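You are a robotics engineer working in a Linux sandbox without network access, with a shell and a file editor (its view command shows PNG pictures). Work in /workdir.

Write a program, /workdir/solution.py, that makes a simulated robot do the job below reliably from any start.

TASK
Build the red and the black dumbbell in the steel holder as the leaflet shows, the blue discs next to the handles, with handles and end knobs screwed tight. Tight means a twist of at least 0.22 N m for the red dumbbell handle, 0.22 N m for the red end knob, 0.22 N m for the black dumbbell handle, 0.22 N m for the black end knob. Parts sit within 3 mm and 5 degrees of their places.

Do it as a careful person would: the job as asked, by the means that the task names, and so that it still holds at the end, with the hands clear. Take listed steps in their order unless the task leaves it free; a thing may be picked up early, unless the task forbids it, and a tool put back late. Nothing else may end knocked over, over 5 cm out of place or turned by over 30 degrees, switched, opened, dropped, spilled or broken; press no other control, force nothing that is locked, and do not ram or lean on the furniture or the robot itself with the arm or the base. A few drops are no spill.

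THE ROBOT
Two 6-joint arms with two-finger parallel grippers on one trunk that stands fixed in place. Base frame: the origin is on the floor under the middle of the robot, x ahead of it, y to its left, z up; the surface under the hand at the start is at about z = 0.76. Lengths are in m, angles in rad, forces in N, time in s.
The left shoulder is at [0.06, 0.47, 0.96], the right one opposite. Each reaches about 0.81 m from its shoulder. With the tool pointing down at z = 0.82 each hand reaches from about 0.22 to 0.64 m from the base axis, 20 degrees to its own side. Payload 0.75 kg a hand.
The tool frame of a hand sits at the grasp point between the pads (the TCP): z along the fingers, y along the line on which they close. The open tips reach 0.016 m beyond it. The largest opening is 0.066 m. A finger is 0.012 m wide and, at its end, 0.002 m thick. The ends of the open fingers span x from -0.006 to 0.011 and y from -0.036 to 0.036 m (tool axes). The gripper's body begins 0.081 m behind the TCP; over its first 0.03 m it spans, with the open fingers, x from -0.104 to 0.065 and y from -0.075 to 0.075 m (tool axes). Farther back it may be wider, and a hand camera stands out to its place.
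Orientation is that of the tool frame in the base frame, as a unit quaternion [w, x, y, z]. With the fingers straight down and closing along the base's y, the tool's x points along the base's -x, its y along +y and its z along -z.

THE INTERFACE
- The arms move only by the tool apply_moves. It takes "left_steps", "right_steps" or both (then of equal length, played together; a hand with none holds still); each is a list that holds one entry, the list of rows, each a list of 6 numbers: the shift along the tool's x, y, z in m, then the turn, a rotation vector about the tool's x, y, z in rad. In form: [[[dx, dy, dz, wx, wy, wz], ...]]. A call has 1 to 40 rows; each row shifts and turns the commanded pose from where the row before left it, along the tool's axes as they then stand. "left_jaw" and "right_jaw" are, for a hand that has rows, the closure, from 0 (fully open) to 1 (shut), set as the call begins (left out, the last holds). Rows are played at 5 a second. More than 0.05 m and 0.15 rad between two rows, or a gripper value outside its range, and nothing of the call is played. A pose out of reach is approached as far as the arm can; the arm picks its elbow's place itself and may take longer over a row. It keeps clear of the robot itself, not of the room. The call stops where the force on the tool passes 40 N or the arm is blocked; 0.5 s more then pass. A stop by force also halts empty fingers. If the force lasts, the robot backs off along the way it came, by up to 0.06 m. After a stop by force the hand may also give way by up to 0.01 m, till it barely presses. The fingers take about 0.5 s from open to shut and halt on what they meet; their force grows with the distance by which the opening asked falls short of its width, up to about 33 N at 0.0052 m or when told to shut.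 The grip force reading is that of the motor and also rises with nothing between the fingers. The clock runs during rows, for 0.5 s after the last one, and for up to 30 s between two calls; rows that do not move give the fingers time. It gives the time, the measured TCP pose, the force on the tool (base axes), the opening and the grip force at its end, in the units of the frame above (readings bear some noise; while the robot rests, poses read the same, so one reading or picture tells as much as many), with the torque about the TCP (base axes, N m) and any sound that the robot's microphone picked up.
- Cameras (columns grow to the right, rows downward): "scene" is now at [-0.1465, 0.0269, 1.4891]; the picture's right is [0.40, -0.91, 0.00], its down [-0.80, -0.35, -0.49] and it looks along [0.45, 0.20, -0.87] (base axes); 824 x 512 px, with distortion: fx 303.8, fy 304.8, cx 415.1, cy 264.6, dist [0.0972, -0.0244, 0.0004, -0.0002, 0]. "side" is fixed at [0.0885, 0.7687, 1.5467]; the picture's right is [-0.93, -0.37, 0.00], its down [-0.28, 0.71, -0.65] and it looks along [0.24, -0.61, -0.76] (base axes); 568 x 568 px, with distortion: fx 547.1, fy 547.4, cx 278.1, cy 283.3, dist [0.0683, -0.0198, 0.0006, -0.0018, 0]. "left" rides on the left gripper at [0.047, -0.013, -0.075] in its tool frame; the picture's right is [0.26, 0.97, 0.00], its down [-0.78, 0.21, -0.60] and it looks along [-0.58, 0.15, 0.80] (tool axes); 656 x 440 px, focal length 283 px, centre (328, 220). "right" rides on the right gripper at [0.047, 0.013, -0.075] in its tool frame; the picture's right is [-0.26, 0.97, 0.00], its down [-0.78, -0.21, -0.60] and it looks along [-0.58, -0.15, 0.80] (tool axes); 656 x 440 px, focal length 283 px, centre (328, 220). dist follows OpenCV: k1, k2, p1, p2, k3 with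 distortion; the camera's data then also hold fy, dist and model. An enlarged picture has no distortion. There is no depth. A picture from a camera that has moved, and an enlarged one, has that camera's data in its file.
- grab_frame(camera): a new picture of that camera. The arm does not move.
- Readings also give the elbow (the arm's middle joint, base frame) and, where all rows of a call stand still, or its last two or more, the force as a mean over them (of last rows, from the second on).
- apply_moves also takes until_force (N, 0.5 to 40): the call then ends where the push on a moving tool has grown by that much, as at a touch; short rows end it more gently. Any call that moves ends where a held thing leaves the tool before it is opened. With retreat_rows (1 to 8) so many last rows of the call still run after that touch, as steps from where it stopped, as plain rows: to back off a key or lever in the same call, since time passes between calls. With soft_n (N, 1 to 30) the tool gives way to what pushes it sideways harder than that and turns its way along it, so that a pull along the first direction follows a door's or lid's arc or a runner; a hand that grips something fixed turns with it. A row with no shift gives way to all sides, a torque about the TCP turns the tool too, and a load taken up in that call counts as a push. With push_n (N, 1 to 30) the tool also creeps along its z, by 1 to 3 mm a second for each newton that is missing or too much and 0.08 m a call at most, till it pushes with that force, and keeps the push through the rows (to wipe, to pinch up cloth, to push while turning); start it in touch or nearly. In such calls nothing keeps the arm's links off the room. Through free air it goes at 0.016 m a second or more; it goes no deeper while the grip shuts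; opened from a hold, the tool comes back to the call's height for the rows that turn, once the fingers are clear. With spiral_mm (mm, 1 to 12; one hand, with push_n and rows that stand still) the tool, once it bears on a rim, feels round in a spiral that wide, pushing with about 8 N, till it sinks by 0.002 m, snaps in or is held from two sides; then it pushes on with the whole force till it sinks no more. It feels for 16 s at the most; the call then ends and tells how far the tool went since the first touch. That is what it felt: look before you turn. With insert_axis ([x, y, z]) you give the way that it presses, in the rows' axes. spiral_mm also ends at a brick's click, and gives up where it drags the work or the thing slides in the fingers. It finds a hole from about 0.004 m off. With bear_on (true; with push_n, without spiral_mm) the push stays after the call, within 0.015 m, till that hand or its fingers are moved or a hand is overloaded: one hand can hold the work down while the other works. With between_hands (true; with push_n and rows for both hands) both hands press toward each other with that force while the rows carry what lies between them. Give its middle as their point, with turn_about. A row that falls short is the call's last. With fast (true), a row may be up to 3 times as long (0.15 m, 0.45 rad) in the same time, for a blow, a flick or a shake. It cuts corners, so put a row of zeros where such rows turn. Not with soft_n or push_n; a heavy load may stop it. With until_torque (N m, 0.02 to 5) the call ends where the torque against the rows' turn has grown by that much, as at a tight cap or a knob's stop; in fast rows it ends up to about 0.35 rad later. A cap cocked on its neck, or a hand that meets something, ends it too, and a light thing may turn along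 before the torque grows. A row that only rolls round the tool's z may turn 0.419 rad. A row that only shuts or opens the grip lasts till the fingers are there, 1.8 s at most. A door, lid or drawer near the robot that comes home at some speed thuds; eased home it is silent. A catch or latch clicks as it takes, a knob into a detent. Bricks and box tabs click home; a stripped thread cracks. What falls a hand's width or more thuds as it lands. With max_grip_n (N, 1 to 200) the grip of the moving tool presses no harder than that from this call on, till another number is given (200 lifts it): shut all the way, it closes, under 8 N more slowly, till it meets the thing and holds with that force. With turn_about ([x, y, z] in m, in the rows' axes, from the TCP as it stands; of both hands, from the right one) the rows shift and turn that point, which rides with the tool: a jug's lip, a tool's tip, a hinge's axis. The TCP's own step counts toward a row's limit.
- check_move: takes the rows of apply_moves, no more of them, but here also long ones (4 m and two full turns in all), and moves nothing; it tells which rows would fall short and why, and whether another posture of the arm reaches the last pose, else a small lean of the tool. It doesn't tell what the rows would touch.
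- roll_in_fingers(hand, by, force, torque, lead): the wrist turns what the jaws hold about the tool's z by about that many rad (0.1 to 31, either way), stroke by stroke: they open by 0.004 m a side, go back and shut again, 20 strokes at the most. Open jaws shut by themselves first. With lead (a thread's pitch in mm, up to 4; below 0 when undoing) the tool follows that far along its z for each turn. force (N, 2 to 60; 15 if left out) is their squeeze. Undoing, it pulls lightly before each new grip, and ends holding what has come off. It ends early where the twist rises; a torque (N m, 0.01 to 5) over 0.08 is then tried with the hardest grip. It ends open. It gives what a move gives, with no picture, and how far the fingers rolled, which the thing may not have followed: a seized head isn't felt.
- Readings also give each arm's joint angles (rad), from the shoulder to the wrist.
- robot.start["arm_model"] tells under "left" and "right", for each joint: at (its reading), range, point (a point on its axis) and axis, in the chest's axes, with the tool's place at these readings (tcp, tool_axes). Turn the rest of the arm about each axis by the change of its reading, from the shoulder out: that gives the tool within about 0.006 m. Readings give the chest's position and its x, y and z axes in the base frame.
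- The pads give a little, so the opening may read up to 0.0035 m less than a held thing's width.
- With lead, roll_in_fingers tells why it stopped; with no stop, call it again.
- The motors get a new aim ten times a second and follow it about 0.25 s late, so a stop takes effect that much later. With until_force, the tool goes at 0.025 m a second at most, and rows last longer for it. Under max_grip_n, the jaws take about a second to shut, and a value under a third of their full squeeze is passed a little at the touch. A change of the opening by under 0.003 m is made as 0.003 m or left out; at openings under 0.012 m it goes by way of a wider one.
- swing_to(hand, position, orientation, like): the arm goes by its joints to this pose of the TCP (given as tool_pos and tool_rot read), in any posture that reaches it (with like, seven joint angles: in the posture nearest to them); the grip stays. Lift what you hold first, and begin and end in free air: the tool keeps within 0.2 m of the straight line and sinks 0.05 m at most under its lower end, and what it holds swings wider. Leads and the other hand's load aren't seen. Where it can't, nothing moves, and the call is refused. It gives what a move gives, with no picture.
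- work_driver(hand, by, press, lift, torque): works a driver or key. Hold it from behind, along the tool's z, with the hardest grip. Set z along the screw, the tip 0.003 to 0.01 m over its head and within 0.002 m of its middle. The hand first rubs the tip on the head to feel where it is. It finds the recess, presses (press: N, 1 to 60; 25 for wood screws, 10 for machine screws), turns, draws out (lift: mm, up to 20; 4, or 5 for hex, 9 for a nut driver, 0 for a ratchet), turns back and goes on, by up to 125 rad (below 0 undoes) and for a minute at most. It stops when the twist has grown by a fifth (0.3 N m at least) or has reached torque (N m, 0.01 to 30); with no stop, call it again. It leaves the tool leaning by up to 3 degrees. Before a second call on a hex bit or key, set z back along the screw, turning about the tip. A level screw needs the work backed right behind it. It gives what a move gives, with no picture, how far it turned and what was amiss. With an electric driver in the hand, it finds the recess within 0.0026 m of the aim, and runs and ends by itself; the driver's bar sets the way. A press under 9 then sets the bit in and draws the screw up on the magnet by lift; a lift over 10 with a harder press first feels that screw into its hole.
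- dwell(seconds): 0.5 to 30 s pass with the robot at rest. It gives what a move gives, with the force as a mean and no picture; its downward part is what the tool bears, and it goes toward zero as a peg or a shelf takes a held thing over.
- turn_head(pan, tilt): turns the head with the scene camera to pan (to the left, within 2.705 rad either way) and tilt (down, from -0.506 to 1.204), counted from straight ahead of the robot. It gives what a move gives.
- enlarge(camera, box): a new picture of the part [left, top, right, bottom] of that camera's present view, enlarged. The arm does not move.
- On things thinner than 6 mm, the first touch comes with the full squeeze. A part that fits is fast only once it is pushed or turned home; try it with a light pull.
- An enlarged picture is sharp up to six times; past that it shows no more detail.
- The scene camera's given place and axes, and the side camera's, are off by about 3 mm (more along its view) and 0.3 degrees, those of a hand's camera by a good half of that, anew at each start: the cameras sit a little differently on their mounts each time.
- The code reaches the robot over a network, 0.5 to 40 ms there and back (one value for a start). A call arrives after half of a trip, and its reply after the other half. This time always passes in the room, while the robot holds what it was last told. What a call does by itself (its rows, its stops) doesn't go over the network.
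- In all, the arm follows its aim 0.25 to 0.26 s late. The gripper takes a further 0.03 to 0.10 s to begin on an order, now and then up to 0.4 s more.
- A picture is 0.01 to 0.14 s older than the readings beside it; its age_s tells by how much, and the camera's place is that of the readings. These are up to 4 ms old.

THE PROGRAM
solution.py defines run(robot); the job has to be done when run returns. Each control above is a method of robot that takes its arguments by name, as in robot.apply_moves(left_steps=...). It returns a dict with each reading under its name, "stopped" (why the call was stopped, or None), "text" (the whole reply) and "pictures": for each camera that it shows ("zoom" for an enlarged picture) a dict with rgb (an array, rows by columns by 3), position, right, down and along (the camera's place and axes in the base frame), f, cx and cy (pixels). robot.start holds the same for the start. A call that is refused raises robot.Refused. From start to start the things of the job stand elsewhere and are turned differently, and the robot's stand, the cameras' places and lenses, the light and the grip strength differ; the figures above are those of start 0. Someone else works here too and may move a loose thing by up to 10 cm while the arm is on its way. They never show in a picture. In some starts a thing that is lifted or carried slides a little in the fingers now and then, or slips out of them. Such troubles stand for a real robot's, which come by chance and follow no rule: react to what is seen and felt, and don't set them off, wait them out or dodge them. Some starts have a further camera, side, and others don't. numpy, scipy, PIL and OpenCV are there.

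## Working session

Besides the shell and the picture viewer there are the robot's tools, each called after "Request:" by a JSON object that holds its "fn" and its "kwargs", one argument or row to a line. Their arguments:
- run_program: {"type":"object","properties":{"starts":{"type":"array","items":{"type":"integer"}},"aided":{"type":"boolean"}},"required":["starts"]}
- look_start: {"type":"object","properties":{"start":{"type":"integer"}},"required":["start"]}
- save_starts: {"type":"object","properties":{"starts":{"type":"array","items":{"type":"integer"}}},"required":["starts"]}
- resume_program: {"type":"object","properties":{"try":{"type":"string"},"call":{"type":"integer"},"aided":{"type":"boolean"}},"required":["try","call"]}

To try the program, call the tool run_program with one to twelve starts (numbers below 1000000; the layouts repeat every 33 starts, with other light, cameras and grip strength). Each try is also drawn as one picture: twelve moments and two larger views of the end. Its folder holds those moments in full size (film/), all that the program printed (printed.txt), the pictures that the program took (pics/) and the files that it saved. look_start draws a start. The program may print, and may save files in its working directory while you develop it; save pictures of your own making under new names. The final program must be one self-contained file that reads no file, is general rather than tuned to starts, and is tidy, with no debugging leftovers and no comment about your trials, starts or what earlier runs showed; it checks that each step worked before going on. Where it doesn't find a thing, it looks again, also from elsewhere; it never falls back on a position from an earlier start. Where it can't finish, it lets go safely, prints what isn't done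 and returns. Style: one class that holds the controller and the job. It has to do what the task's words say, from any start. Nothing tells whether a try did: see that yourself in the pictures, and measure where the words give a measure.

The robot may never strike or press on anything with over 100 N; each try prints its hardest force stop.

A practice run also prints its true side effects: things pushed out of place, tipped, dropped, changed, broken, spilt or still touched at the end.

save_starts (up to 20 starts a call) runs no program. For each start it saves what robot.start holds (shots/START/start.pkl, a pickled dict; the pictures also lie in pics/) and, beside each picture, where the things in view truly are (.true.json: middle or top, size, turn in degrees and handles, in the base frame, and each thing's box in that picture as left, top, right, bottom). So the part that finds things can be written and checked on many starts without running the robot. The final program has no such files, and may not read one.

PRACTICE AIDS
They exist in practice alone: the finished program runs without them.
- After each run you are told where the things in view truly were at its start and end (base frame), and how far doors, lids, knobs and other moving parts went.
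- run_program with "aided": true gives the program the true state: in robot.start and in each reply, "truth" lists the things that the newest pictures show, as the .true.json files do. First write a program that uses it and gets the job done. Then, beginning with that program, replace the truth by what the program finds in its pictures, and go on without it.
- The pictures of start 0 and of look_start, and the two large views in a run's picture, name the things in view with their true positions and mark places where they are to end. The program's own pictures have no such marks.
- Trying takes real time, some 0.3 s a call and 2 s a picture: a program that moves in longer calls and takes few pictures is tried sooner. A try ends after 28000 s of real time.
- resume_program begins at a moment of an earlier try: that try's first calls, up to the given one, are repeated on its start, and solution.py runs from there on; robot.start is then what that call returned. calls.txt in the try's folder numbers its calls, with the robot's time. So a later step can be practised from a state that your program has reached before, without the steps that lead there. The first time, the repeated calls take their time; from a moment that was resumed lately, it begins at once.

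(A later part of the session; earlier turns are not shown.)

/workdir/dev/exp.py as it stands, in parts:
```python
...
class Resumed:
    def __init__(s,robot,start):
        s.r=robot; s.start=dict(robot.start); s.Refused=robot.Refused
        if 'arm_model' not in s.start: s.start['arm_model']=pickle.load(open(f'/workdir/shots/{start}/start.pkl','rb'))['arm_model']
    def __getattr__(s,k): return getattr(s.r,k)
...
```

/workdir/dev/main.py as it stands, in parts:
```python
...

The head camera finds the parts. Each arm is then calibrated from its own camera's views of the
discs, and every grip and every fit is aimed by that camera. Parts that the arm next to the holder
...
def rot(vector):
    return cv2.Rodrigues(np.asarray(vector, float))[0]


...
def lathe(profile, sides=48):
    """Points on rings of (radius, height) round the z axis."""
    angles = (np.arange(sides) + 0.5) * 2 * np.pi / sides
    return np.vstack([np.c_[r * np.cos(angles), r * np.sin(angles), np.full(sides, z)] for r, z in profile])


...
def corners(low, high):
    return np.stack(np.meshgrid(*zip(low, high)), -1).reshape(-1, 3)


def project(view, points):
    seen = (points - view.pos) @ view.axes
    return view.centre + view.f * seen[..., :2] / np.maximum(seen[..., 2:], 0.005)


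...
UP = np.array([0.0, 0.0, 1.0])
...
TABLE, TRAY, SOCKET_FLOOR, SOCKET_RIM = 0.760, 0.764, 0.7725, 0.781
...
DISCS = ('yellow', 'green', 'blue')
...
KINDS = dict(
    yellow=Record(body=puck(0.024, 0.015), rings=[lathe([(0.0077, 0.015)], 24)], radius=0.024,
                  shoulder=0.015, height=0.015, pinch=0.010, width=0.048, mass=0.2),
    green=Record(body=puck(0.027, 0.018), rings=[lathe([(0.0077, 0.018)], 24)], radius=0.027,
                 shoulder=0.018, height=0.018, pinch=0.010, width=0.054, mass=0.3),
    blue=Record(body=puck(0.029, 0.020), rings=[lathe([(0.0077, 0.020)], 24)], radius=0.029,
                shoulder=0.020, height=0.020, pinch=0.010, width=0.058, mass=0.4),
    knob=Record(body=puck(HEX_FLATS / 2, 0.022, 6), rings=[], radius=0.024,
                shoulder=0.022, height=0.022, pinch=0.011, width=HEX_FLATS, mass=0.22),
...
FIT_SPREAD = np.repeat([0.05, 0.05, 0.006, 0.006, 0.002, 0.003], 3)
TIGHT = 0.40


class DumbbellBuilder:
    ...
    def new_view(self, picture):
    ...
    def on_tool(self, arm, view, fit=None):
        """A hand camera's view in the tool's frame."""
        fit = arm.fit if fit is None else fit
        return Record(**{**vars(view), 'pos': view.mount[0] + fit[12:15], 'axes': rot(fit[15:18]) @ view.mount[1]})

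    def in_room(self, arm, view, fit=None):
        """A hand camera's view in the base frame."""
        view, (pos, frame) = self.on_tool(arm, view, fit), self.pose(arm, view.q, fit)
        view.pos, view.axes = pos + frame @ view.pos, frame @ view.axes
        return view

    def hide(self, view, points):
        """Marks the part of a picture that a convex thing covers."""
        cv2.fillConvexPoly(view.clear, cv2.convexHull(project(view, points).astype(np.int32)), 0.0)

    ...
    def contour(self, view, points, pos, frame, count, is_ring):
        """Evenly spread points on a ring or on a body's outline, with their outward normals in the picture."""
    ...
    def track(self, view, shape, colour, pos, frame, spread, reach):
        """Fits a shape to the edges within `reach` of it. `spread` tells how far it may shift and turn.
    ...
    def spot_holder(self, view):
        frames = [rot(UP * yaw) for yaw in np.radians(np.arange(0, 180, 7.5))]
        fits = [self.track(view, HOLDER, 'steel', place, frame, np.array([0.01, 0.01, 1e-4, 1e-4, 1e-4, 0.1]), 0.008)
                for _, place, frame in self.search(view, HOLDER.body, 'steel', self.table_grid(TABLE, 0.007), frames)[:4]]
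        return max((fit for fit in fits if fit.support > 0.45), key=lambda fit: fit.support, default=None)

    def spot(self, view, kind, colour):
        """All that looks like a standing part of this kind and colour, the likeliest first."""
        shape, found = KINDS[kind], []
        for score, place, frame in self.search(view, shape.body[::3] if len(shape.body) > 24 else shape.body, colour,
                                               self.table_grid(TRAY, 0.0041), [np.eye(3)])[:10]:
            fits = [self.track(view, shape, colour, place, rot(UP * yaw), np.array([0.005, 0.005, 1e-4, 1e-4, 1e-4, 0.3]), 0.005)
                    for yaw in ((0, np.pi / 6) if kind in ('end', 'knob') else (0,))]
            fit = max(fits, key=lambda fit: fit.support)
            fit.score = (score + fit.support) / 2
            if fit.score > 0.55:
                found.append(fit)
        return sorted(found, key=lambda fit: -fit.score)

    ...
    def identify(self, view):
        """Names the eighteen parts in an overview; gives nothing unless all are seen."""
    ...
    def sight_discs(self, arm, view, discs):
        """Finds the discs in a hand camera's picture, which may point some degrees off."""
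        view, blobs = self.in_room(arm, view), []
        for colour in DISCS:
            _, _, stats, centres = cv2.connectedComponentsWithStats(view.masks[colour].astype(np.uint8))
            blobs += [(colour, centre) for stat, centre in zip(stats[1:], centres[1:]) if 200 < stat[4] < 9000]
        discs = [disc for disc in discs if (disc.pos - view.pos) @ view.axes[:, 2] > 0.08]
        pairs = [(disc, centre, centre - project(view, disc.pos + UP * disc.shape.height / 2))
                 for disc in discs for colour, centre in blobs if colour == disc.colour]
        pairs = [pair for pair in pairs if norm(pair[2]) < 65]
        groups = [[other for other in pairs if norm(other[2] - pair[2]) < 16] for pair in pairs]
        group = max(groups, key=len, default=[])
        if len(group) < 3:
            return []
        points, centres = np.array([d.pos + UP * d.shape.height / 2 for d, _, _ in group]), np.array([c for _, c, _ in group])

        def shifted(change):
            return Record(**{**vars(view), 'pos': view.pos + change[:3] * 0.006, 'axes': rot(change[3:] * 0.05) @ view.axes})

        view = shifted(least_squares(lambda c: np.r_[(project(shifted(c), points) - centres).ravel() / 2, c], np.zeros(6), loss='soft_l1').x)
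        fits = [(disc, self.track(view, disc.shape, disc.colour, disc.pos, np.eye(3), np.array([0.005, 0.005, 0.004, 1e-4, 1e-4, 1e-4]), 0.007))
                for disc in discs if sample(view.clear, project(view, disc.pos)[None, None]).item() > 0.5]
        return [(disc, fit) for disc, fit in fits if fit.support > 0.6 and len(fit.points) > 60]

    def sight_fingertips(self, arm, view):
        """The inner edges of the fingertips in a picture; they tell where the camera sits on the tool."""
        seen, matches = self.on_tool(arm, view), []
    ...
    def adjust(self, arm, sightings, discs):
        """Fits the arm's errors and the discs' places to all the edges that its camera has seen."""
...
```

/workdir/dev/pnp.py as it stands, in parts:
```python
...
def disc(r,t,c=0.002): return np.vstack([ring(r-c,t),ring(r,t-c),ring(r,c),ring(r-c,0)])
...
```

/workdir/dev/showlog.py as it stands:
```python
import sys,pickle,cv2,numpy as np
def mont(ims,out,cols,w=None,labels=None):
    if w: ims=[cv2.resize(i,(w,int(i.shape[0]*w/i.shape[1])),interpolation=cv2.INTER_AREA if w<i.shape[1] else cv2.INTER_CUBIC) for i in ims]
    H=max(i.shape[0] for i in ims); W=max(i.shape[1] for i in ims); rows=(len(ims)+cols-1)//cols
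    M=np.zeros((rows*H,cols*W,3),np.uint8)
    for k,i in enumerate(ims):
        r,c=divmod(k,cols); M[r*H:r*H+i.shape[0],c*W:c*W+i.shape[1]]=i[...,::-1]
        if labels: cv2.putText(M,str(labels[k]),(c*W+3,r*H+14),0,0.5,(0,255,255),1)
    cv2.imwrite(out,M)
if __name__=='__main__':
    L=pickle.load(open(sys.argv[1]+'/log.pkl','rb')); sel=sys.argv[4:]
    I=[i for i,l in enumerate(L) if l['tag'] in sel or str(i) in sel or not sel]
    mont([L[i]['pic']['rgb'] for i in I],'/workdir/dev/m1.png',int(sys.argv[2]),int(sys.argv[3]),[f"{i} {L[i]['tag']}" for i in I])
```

Request:
{"fn": "run_program", "kwargs": {
  "starts": [0],
  "aided": true
}}

```text
start 0: the program ran to its end; ended at 134 s after 69 calls; force stops 0; side effects: none; picture: runs/017_start0/film.png
truly, at the start (base frame, m): steel dumbbell holder middle [0.366, 0.149, 0.77], turned 8.0 degrees; red dumbbell end middle [0.441, 0.45, 0.809], turned -87.0 degrees; small weight disc middle [0.277, 0.53, 0.771], turned -87.0 degrees; middle weight disc middle [0.365, -0.115, 0.773], turned -90.0 degrees; large weight disc middle [0.365, 0.358, 0.774], turned -87.0 degrees; large weight disc middle [0.285, -0.027, 0.774], turned -90.0 degrees; middle weight disc middle [0.285, -0.203, 0.773], turned -90.0 degrees; small weight disc middle [0.281, 0.442, 0.771], turned -87.0 degrees; black dumbbell end middle [0.445, -0.115, 0.809], turned -90.0 degrees; small weight disc middle [0.365, -0.203, 0.771], turned -90.0 degrees; middle weight disc middle [0.361, 0.446, 0.773], turned -87.0 degrees; large weight disc middle [0.285, 0.354, 0.774], turned -87.0 degrees; large weight disc middle [0.285, -0.115, 0.774], turned -90.0 degrees; middle weight disc middle [0.357, 0.534, 0.773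], turned -87.0 degrees; small weight disc middle [0.365, -0.027, 0.771], turned -90.0 degrees; red dumbbell handle middle [0.437, 0.538, 0.86], turned -87.0 degrees
truly, at the end (base frame, m): steel dumbbell holder middle [0.366, 0.149, 0.77], turned 8.0 degrees; red dumbbell end middle [0.441, 0.45, 0.809], turned -87.0 degrees; small weight disc middle [0.277, 0.53, 0.771], turned -87.0 degrees; middle weight disc middle [0.365, -0.115, 0.773], turned -90.0 degrees; large weight disc middle [0.365, 0.358, 0.774], turned -87.0 degrees; large weight disc middle [0.285, -0.027, 0.774], turned -90.0 degrees; middle weight disc middle [0.285, -0.203, 0.773], turned -90.0 degrees; small weight disc middle [0.281, 0.442, 0.771], turned -87.0 degrees; black dumbbell end middle [0.445, -0.115, 0.809], turned -90.0 degrees; small weight disc middle [0.365, -0.203, 0.771], turned -90.0 degrees; middle weight disc middle [0.361, 0.446, 0.773], turned -87.0 degrees; large weight disc middle [0.285, 0.354, 0.774], turned -87.0 degrees; large weight disc middle [0.285, -0.115, 0.774], turned -90.0 degrees; middle weight disc middle [0.357, 0.534, 0.773], turned -87.0 degrees; small weight disc middle [0.365, -0.027, 0.771], turned -90.0 degrees; red dumbbell handle middle [0.437, 0.538, 0.86], turned -87.0 degrees
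survey 2.533881388
red end [442.28 450.08 763.99] [1.28 0.08] red dumbbell end
red handle [438.05 537.98 764.01] [ 1.05 -0.02] red dumbbell handle
red knob [446.43 362.01 763.99] [81.43  4.01] large weight disc
black end [ 446.82 -115.89  763.99] [ 1.82 -0.89] black dumbbell end
black handle [ 431.49 -198.26  764.  ] [-13.51 -83.26] black dumbbell end
black knob [446.55 -27.63 763.99] [81.55 -0.63] small weight disc
yellow disc of the red dumbbell [277.7  529.71 764.  ] [ 0.7  -0.29] small weight disc
yellow disc of the red dumbbell [281.89 442.12 764.  ] [0.89 0.12] small weight disc
yellow disc of the black dumbbell [366.48 -27.48 764.  ] [ 1.48 -0.48] small weight disc
yellow disc of the black dumbbell [ 366.62 -204.1   764.  ] [ 1.62 -1.1 ] small weight disc
green disc of the red dumbbell [357.18 533.3  764.  ] [ 0.18 -0.7 ] middle weight disc
green disc of the red dumbbell [361.62 445.58 764.  ] [ 0.62 -0.42] middle weight disc
green disc of the black dumbbell [ 366.22 -115.56  764.  ] [ 1.22 -0.56] middle weight disc
green disc of the black dumbbell [ 286.03 -203.61  764.  ] [ 1.03 -0.61] middle weight disc
blue disc of the red dumbbell [366.41 358.08 764.  ] [1.41 0.08] large weight disc
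blue disc of the red dumbbell [286.3  354.12 764.  ] [1.3  0.12] large weight disc
blue disc of the black dumbbell [286.45 -27.59 764.  ] [ 1.45 -0.59] large weight disc
blue disc of the black dumbbell [ 286.4 -115.6  764. ] [ 1.4 -0.6] large weight disc
[367.3  148.71 760.01] [-0.   -0.    8.08] 0.9523809523809523
left 0.2922156906765569 [4, 3, 11, 6, 0, 4, 5, 2, 4, 0] [10, 8, 10, 10, 8, 10, 10, 10, 5, 5] 7.131075935999999
[-0.04  0.05 -0.65 -1.18 -2.28  2.57] [-11.37  -1.94   1.39] [0.17 0.17 0.  ] [ 1.14 -1.05  0.06] [ 0.06 -0.    0.05]
right 0.35040088683727705 [5, 3, 6, 6, 4, 5, 8, 3, 4, 3] [10, 5, 10, 10, 10, 10, 10, 5, 5, 5] 7.742950308999999
[ 0.5  -1.52  0.5  -1.64 -1.87 -2.21] [-5.14  1.03  0.08] [-1.38 -0.01  0.01] [ 1.16  2.22 -2.42] [-0.   -0.04 -0.11]
```

```bash
cd /workdir; cat > dev/show.py <<'EOF'
import sys,pickle; sys.path.insert(0,'/workdir/dev')
from main import *
from showlog import mont
np.set_printoptions(precision=2,suppress=True,linewidth=220)
def load(run): return pickle.load(open(f'/workdir/runs/{run}/log.pkl','rb'))
def rgb(l): return cv2.imdecode(l['pic']['rgb'],1)
B=DumbbellBuilder.__new__(DumbbellBuilder)
def view(l):
    v=B.new_view({**l['pic'],'rgb':rgb(l)}); vars(v).update(l['view']); return v
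def dots(im,uv,col,r=1):
    for u in uv:
        if abs(u).max()<5000: cv2.circle(im,tuple((u*16).round().astype(int).tolist()),int(12*r),col,-1,cv2.LINE_AA,4)
def overlay(l,k=1,minsup=0.0):
    im=cv2.resize(rgb(l),None,fx=k,fy=k,interpolation=cv2.INTER_CUBIC); sc=lambda u:(u+.5)*k-.5
    for t in l['tracks']:
        v=Record(**{**l['view'],'pos':t['vpos'],'axes':t['vaxes']}); o=t['out']; sh=t['shape']
        if o.support<minsup: continue
        for c,ring in ([(sh.body,False)] if sh.body is not None else [])+[(r,True) for r in sh.rings]:
            dots(im,sc(project(v,B.contour(v,c,o.pos,o.frame,40,ring)[0]@o.frame.T+o.pos)),(255,0,255))
        if o.support: dots(im,sc(o.pixels),(0,255,255),.7)
        u=sc(project(v,o.pos)); cv2.putText(im,'%.2f'%o.support,(int(np.clip(u[0],0,im.shape[1]-40)),int(np.clip(u[1],12,im.shape[0]))),0,.45,(255,255,255),1)
    return im
if __name__=='__main__':
    L=load(sys.argv[1])['log']; sel=sys.argv[4:]
    I=[i for i,l in enumerate(L) if l['tag'] in sel or str(i) in sel or not sel]; w=int(sys.argv[3])
    mont([overlay(L[i],max(1,w/rgb(L[i]).shape[1]),0.5 if L[i]['cam']=='scene' else 0) for i in I],'/workdir/dev/m1.png',int(sys.argv[2]),w,[f"{i} {L[i]['tag']} #{L[i]['n']}" for i in I])
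EOF
python3 dev/show.py 017_start0 3 656 0 1 2 3 4 5 6 7 10; python3 - <<'EOF'
import sys; sys.path.insert(0,'/workdir/dev')
from show import *
L=load('017_start0')['log']; im=overlay(L[0],3,0.4); cv2.imwrite('/workdir/dev/m2.png',im[500:1100,500:2000,::-1])
EOF
```

```text
(no output)
```

View /workdir/dev/m1.png

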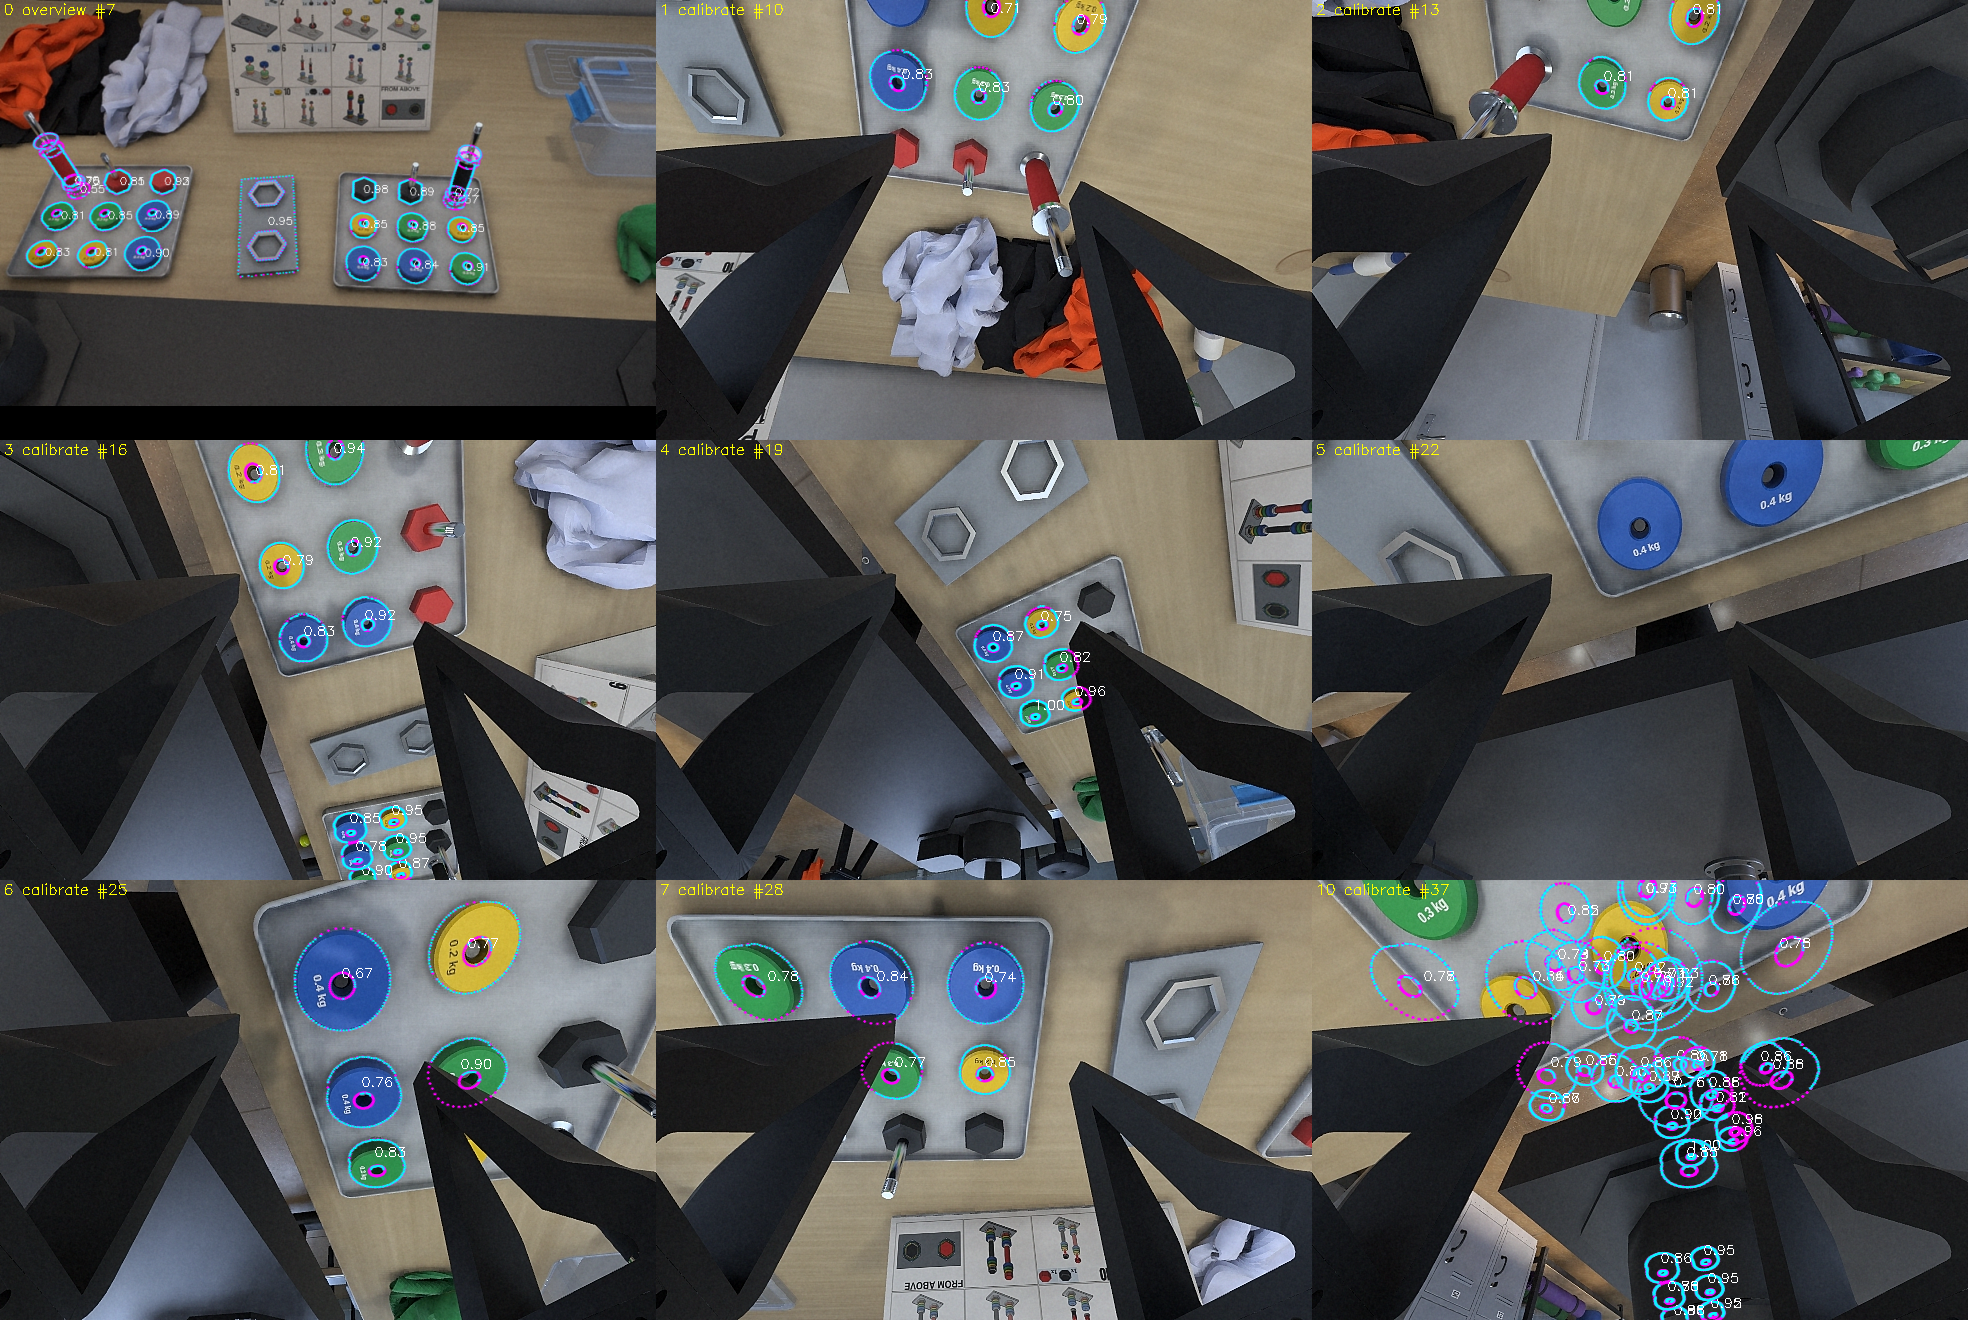

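View /workdir/dev/m2.png

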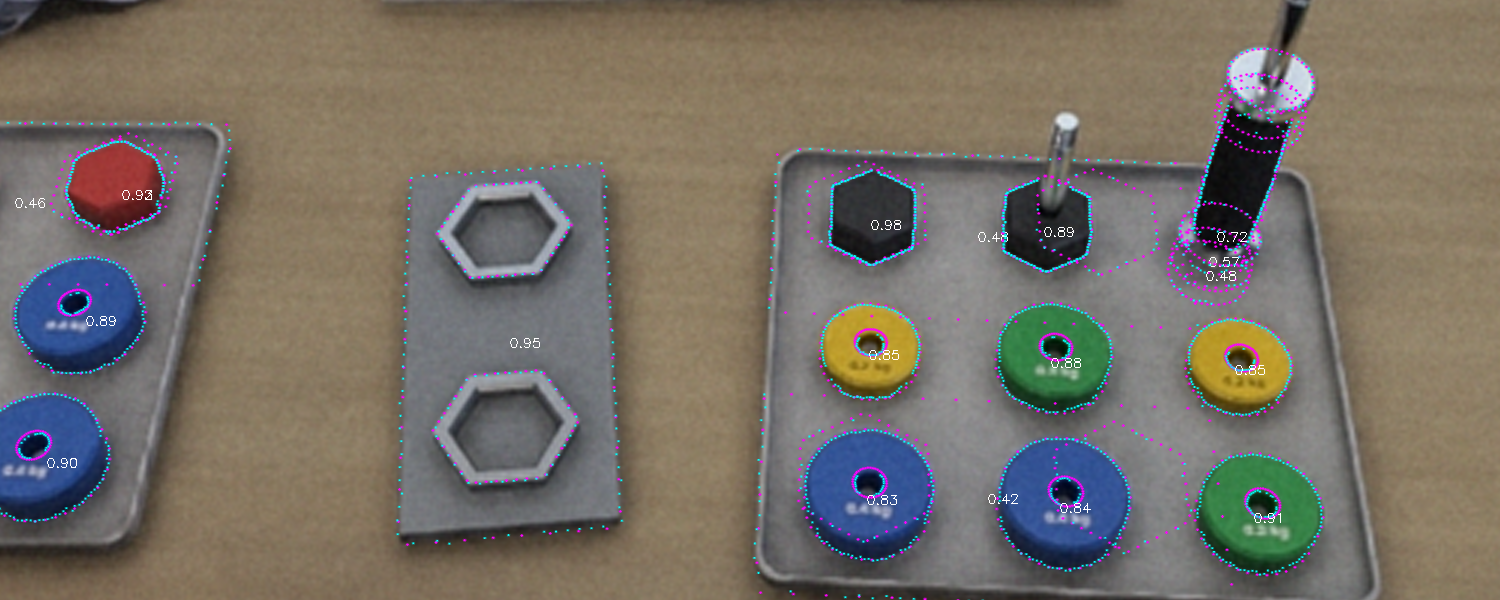

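```bash
cd /workdir; python3 - <<'EOF'
import re
s=open('dev/main.py').read()
s=s.replace("rings=[lathe([(0.0077, 0.015)], 24)]","rings=[]").replace("rings=[lathe([(0.0077, 0.018)], 24)]","rings=[]").replace("rings=[lathe([(0.0077, 0.020)], 24)]","rings=[]")
old=s[s.index("        if len(group) < 3:\n"):s.index("        fits = [(disc, self.track(view, disc.shape")]
new='''
        def shifted(change):
            return Record(**{**vars(view), 'pos': view.pos + change[:3] * 0.006, 'axes': rot(change[3:] * 0.05) @ view.axes})

        if len(group) >= 3:
            points = np.array([disc.pos + UP * disc.shape.height / 2 for disc, _, _ in group])
            centres = np.array([centre for _, centre, _ in group])
            view = shifted(least_squares(lambda c: np.r_[(project(shifted(c), points) - centres).ravel() / 2, c],
                                         np.zeros(6), loss='soft_l1').x)
'''
s=s.replace(old,new)
s=s.replace("if fit.support > 0.6 and len(fit.points) > 60]","if fit.support > 0.7 and len(fit.points) > 50]")
s=s.replace("""            fits = [self.track(view, shape, colour, place, rot(UP * yaw), np.array([0.005, 0.005, 1e-4, 1e-4, 1e-4, 0.3]), 0.005)
                    for yaw in ((0, np.pi / 6) if kind in ('end', 'knob') else (0,))]
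            fit = max(fits, key=lambda fit: fit.support)
            fit.score = (score + fit.support) / 2
""","""            away = (place - view.pos) * [1, 1, 0] / norm((place - view.pos)[:2])
            fits = [self.track(view, shape, colour, place + away * shift, rot(UP * yaw), STANDING, 0.005)
                    for yaw in ((0, np.pi / 6) if kind in ('end', 'knob') else (0,))
                    for shift in ((-0.007, 0, 0.007, 0.014) if kind == 'handle' else (0,))]
            fit = max(fits, key=lambda fit: fit.support)
            fit.score = (score + 3 * fit.support) / 4
""")
s=s.replace("TIGHT = 0.40\n","STANDING = np.array([0.005, 0.005, 1e-4, 1e-4, 1e-4, 0.3])\nTIGHT = 0.40\n")
open('dev/main.py','w').write(s)
EOF
cat > dev/cal.py <<'EOF'
import sys; sys.path.insert(0,'/workdir/dev')
from show import *
import pnp
def setup(start):
    st=pickle.load(open(f'/workdir/shots/{start}/start.pkl','rb')); return DumbbellBuilder(Record(start=st))
def hview(b,arm,l):
    v=view(l)
    for side in (-1,1): b.hide(b.on_tool(arm,v),np.vstack([corners((-0.002, 0, 0.016), (0.008, 0.003, 0.016)), corners((-0.012, 0, -0.04), (0.027, 0.025, -0.04))])*[1,side,1]+[0,side*v.gap/2,0])
    return v
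if __name__=='__main__':
    D=load(sys.argv[1]); L=D['log']; b=setup(int(sys.argv[2])); v=view(L[0]); b.holder=b.spot_holder(v); b.parts=b.identify(v)
    print([ (p.name,p.pos*1000) for p in b.parts if p.kind=='handle'])
    discs=[p for p in b.parts if p.kind in DISCS]
    for arm in b.arms.values():
        V=[hview(b,arm,l) for l in L if l['cam']==arm.name and l['tag']=='calibrate']
        if not V: continue
        for it in range(3):
            S=[(v,b.sight_discs(arm,v,discs),b.sight_fingertips(arm,v)) for v in V]; err,pl=b.adjust(arm,S,discs)
        print(arm.name,err,[len(s[1]) for s in S]); print(np.degrees(arm.fit[:6]),arm.fit[6:9]*1000,np.degrees(arm.fit[9:12]),arm.fit[12:15]*1000,np.degrees(arm.fit[15:]))
        for v,seen,(P,U,N) in S:
            w=b.in_room(arm,v); out=[]
            for d,m in seen:
                p=np.r_[pl[[x is d for x in discs].index(True)],TRAY]; f=b.track(w,d.shape,d.colour,p,np.eye(3),np.array([.005,.005,.005,1e-4,1e-4,1e-4]),.003); out.append((f.pos-p)*1000)
            if out: print('  ',len(out),np.mean(out,0),np.std(out,0),'fing',((project(b.on_tool(arm,v),P)-U)*N).sum(1)[[0,-1]])
EOF
python3 dev/cal.py 017_start0 0
```

```text
[('red handle', array([438.05, 537.98, 764.01])), ('black handle', array([ 447.71, -204.23,  764.01]))]
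left 0.2800431698347167 [5, 3, 11, 6, 2, 4, 5, 2, 4, 1]
[-0.04 -0.09 -0.35 -1.13 -2.47  2.6 ] [-11.35  -1.97   1.06] [0.22 0.   0.  ] [ 0.99 -1.04  0.04] [0.06 0.01 0.03]
   5 [ 1.34  1.41 -4.84] [1.29 1.46 3.81] fing [0.07 0.4 ]
   3 [-0.22  1.24 -3.78] [0.28 0.58 1.05] fing [  0.41 -11.19]
   11 [ 0.15 -5.4  -4.52] [0.7  5.85 3.06] fing [-0.03 -0.13]
   6 [-0.79 -5.67 -6.96] [0.7  3.13 4.74] fing [-12.     0.06]
   2 [0.02 0.17 0.29] [0.16 0.08 0.25] fing [-0.05 -0.99]
   4 [ 0.06 -0.69 -0.32] [0.05 1.37 1.28] fing [-4.    0.63]
   5 [ 0.51 -0.35 -1.49] [0.62 0.67 1.41] fing [ 1.28 -0.47]
   2 [-0.27  1.91 -2.97] [0.15 0.03 0.14] fing [0.36 0.64]
   4 [-1.09  3.04 -4.93] [0.73 1.52 1.65] fing [ 0.49 -0.09]
   1 [ 0.25 -0.3   1.67] [0. 0. 0.] fing [0.48 0.5 ]
right 0.3882154142537615 [5, 4, 6, 6, 4, 5, 7, 3, 5, 2]
[ 0.42 -1.07  0.32 -1.6  -1.87 -2.3 ] [-5.76  1.98  1.57] [-1.26 -0.13  0.01] [ 1.11  2.24 -2.54] [ 0.   -0.02 -0.11]
   5 [ 1.76  1.   -6.97] [1.7  2.19 5.41] fing [-0.3   0.98]
   4 [-0.54  1.94 -5.19] [0.31 1.7  3.49] fing [-0.64 -1.15]
   6 [ 0.06 -1.32 -5.13] [0.86 2.26 5.  ] fing [ 0.47 -0.11]
   6 [  2.06  -3.39 -10.37] [2.03 3.63 6.94] fing [ 0.9  -0.68]
   4 [ 0.1  -2.02 -1.96] [0.45 1.64 1.77] fing [0.07 0.36]
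   5 [ 0.48 -0.88 -0.65] [0.56 0.91 1.15] fing [0.14 0.41]
   7 [ 0.65 12.95 -5.8 ] [1.16 8.47 3.32] fing [-0.43 -1.22]
   3 [-0.42  1.11 -5.14] [0.7  0.92 1.8 ] fing [-0.16 -1.92]
   5 [-0.94 -1.92 -4.86] [1.14 2.22 3.31] fing [0.62 1.17]
   2 [0.16 0.34 0.65] [0.03 0.07 0.34] fing [1.01 1.48]
```

```bash
cd /workdir && wc -l dev/*.py solution.py && cat solution.py && cat dev/wrap.py
```

```text
   49 dev/base.py
   24 dev/cal.py
   37 dev/col.py
   34 dev/dims.py
   54 dev/exp.py
   36 dev/fit2.py
   34 dev/fit3.py
   16 dev/hd.py
   36 dev/kin.py
  127 dev/lib.py
  715 dev/main.py
   14 dev/montage.py
   85 dev/pnp.py
   26 dev/show.py
   13 dev/showlog.py
   10 dev/stats.py
   15 dev/t1.py
   17 dev/t2.py
   18 dev/t3.py
   36 dev/vis.py
   34 dev/wrap.py
   15 solution.py
 1445 total
import sys; sys.path.insert(0,'/workdir/dev')
from wrap import *
def run(robot):
    b=Dev(robot)
    try:
        t=time.process_time(); b.survey(); print('survey',time.process_time()-t)
        T=b.robot.truth
        for p in b.parts:
            t=b.true(p.pos+UP*p.shape.height/2); print(p.name,p.pos*1000,(p.pos-t['centre'])[:2]*1000,t['name'])
        print(b.holder.pos*1000,np.degrees(rotvec(b.holder.frame)),b.holder.support)
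        for arm in b.arms.values():
            t=time.process_time(); err,places,S=b.calibrate(arm); print(arm.name,err,[len(s[1]) for s in S],[len(s[2][0]) for s in S],time.process_time()-t)
            print(np.degrees(arm.fit[:6]),arm.fit[6:9]*1000,np.degrees(arm.fit[9:12]),arm.fit[12:15]*1000,np.degrees(arm.fit[15:]))
            b.park(arm)
    finally: b.save()
import sys,pickle,os,time; sys.path.insert(0,'/workdir/dev')
from main import *
np.set_printoptions(precision=2,suppress=True,linewidth=220)
class Spy:
    """records calls, pictures and truth"""
    def __init__(s,robot): s.r=robot; s.start=robot.start; s.Refused=robot.Refused; s.truth=robot.start.get('truth'); s.n=0; s.pic=None
    def __getattr__(s,k):
        def f(**kw):
            r=getattr(s.r,k)(**kw); s.n+=1
            if r.get('pictures'):
                s.pic=list(r['pictures'].values())[0]
                if r.get('truth'): s.truth=r['truth']
            if r.get('stopped') or 'short' in r['text'] or 'sound' in r['text'] or 'heard' in r['text']:
                print('   >>',s.n,[l for l in r['text'].split('\n') if not l.startswith(('left_','right_','chest','head','clock','left joints','right joints'))])
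            return r
        return f
class Dev(DumbbellBuilder):
    def __init__(s,robot):
        s.log=[]; s.moves=[]; s.tag=''; super().__init__(Spy(robot))
    def look(s,camera,*a,**k):
        v=super().look(camera,*a,**k); pic=dict(s.robot.pic); pic['rgb']=cv2.imencode('.png',pic['rgb'])[1]
        s.log.append(dict(tag=sys._getframe(1).f_code.co_name,cam=camera,n=s.robot.n,pic=pic,view={k:x for k,x in vars(v).items() if k not in('image','masks','clear')},truth=s.robot.truth,tracks=[])); return v
    def track(s,view,shape,colour,pos,frame,spread,reach):
        r=super().track(view,shape,colour,pos,frame,spread,reach)
        if s.log: s.log[-1]['tracks'].append(dict(vpos=view.pos,vaxes=view.axes,shape=shape,colour=colour,pos=pos,frame=frame,spread=spread,reach=reach,out=r))
        return r
    def command(s,arm,aims,*a,**k):
        try: return super().command(arm,aims,*a,**k)
        finally:
            r=s.reply; n=arm.name; s.moves.append(dict(n=s.robot.n,by=sys._getframe(1).f_code.co_name,arm=n,aim=arm.aim,q=s.joints(arm),J=s.chain(arm,s.joints(arm))[2],F=np.r_[r[n+'_ft_force'],r[n+'_torque']],held=arm.held.part.kind if arm.held else None,t=r['clock'],gap=s.gap(arm)))
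    def save(s): pickle.dump(dict(log=s.log,moves=s.moves),open('log.pkl','wb'))
    def true(s,pos,name=''):
        T=[t for t in s.robot.truth or [] if name in t['name']]
        return min(T,key=lambda t:norm(np.array(t['centre'])-pos),default=None)
```

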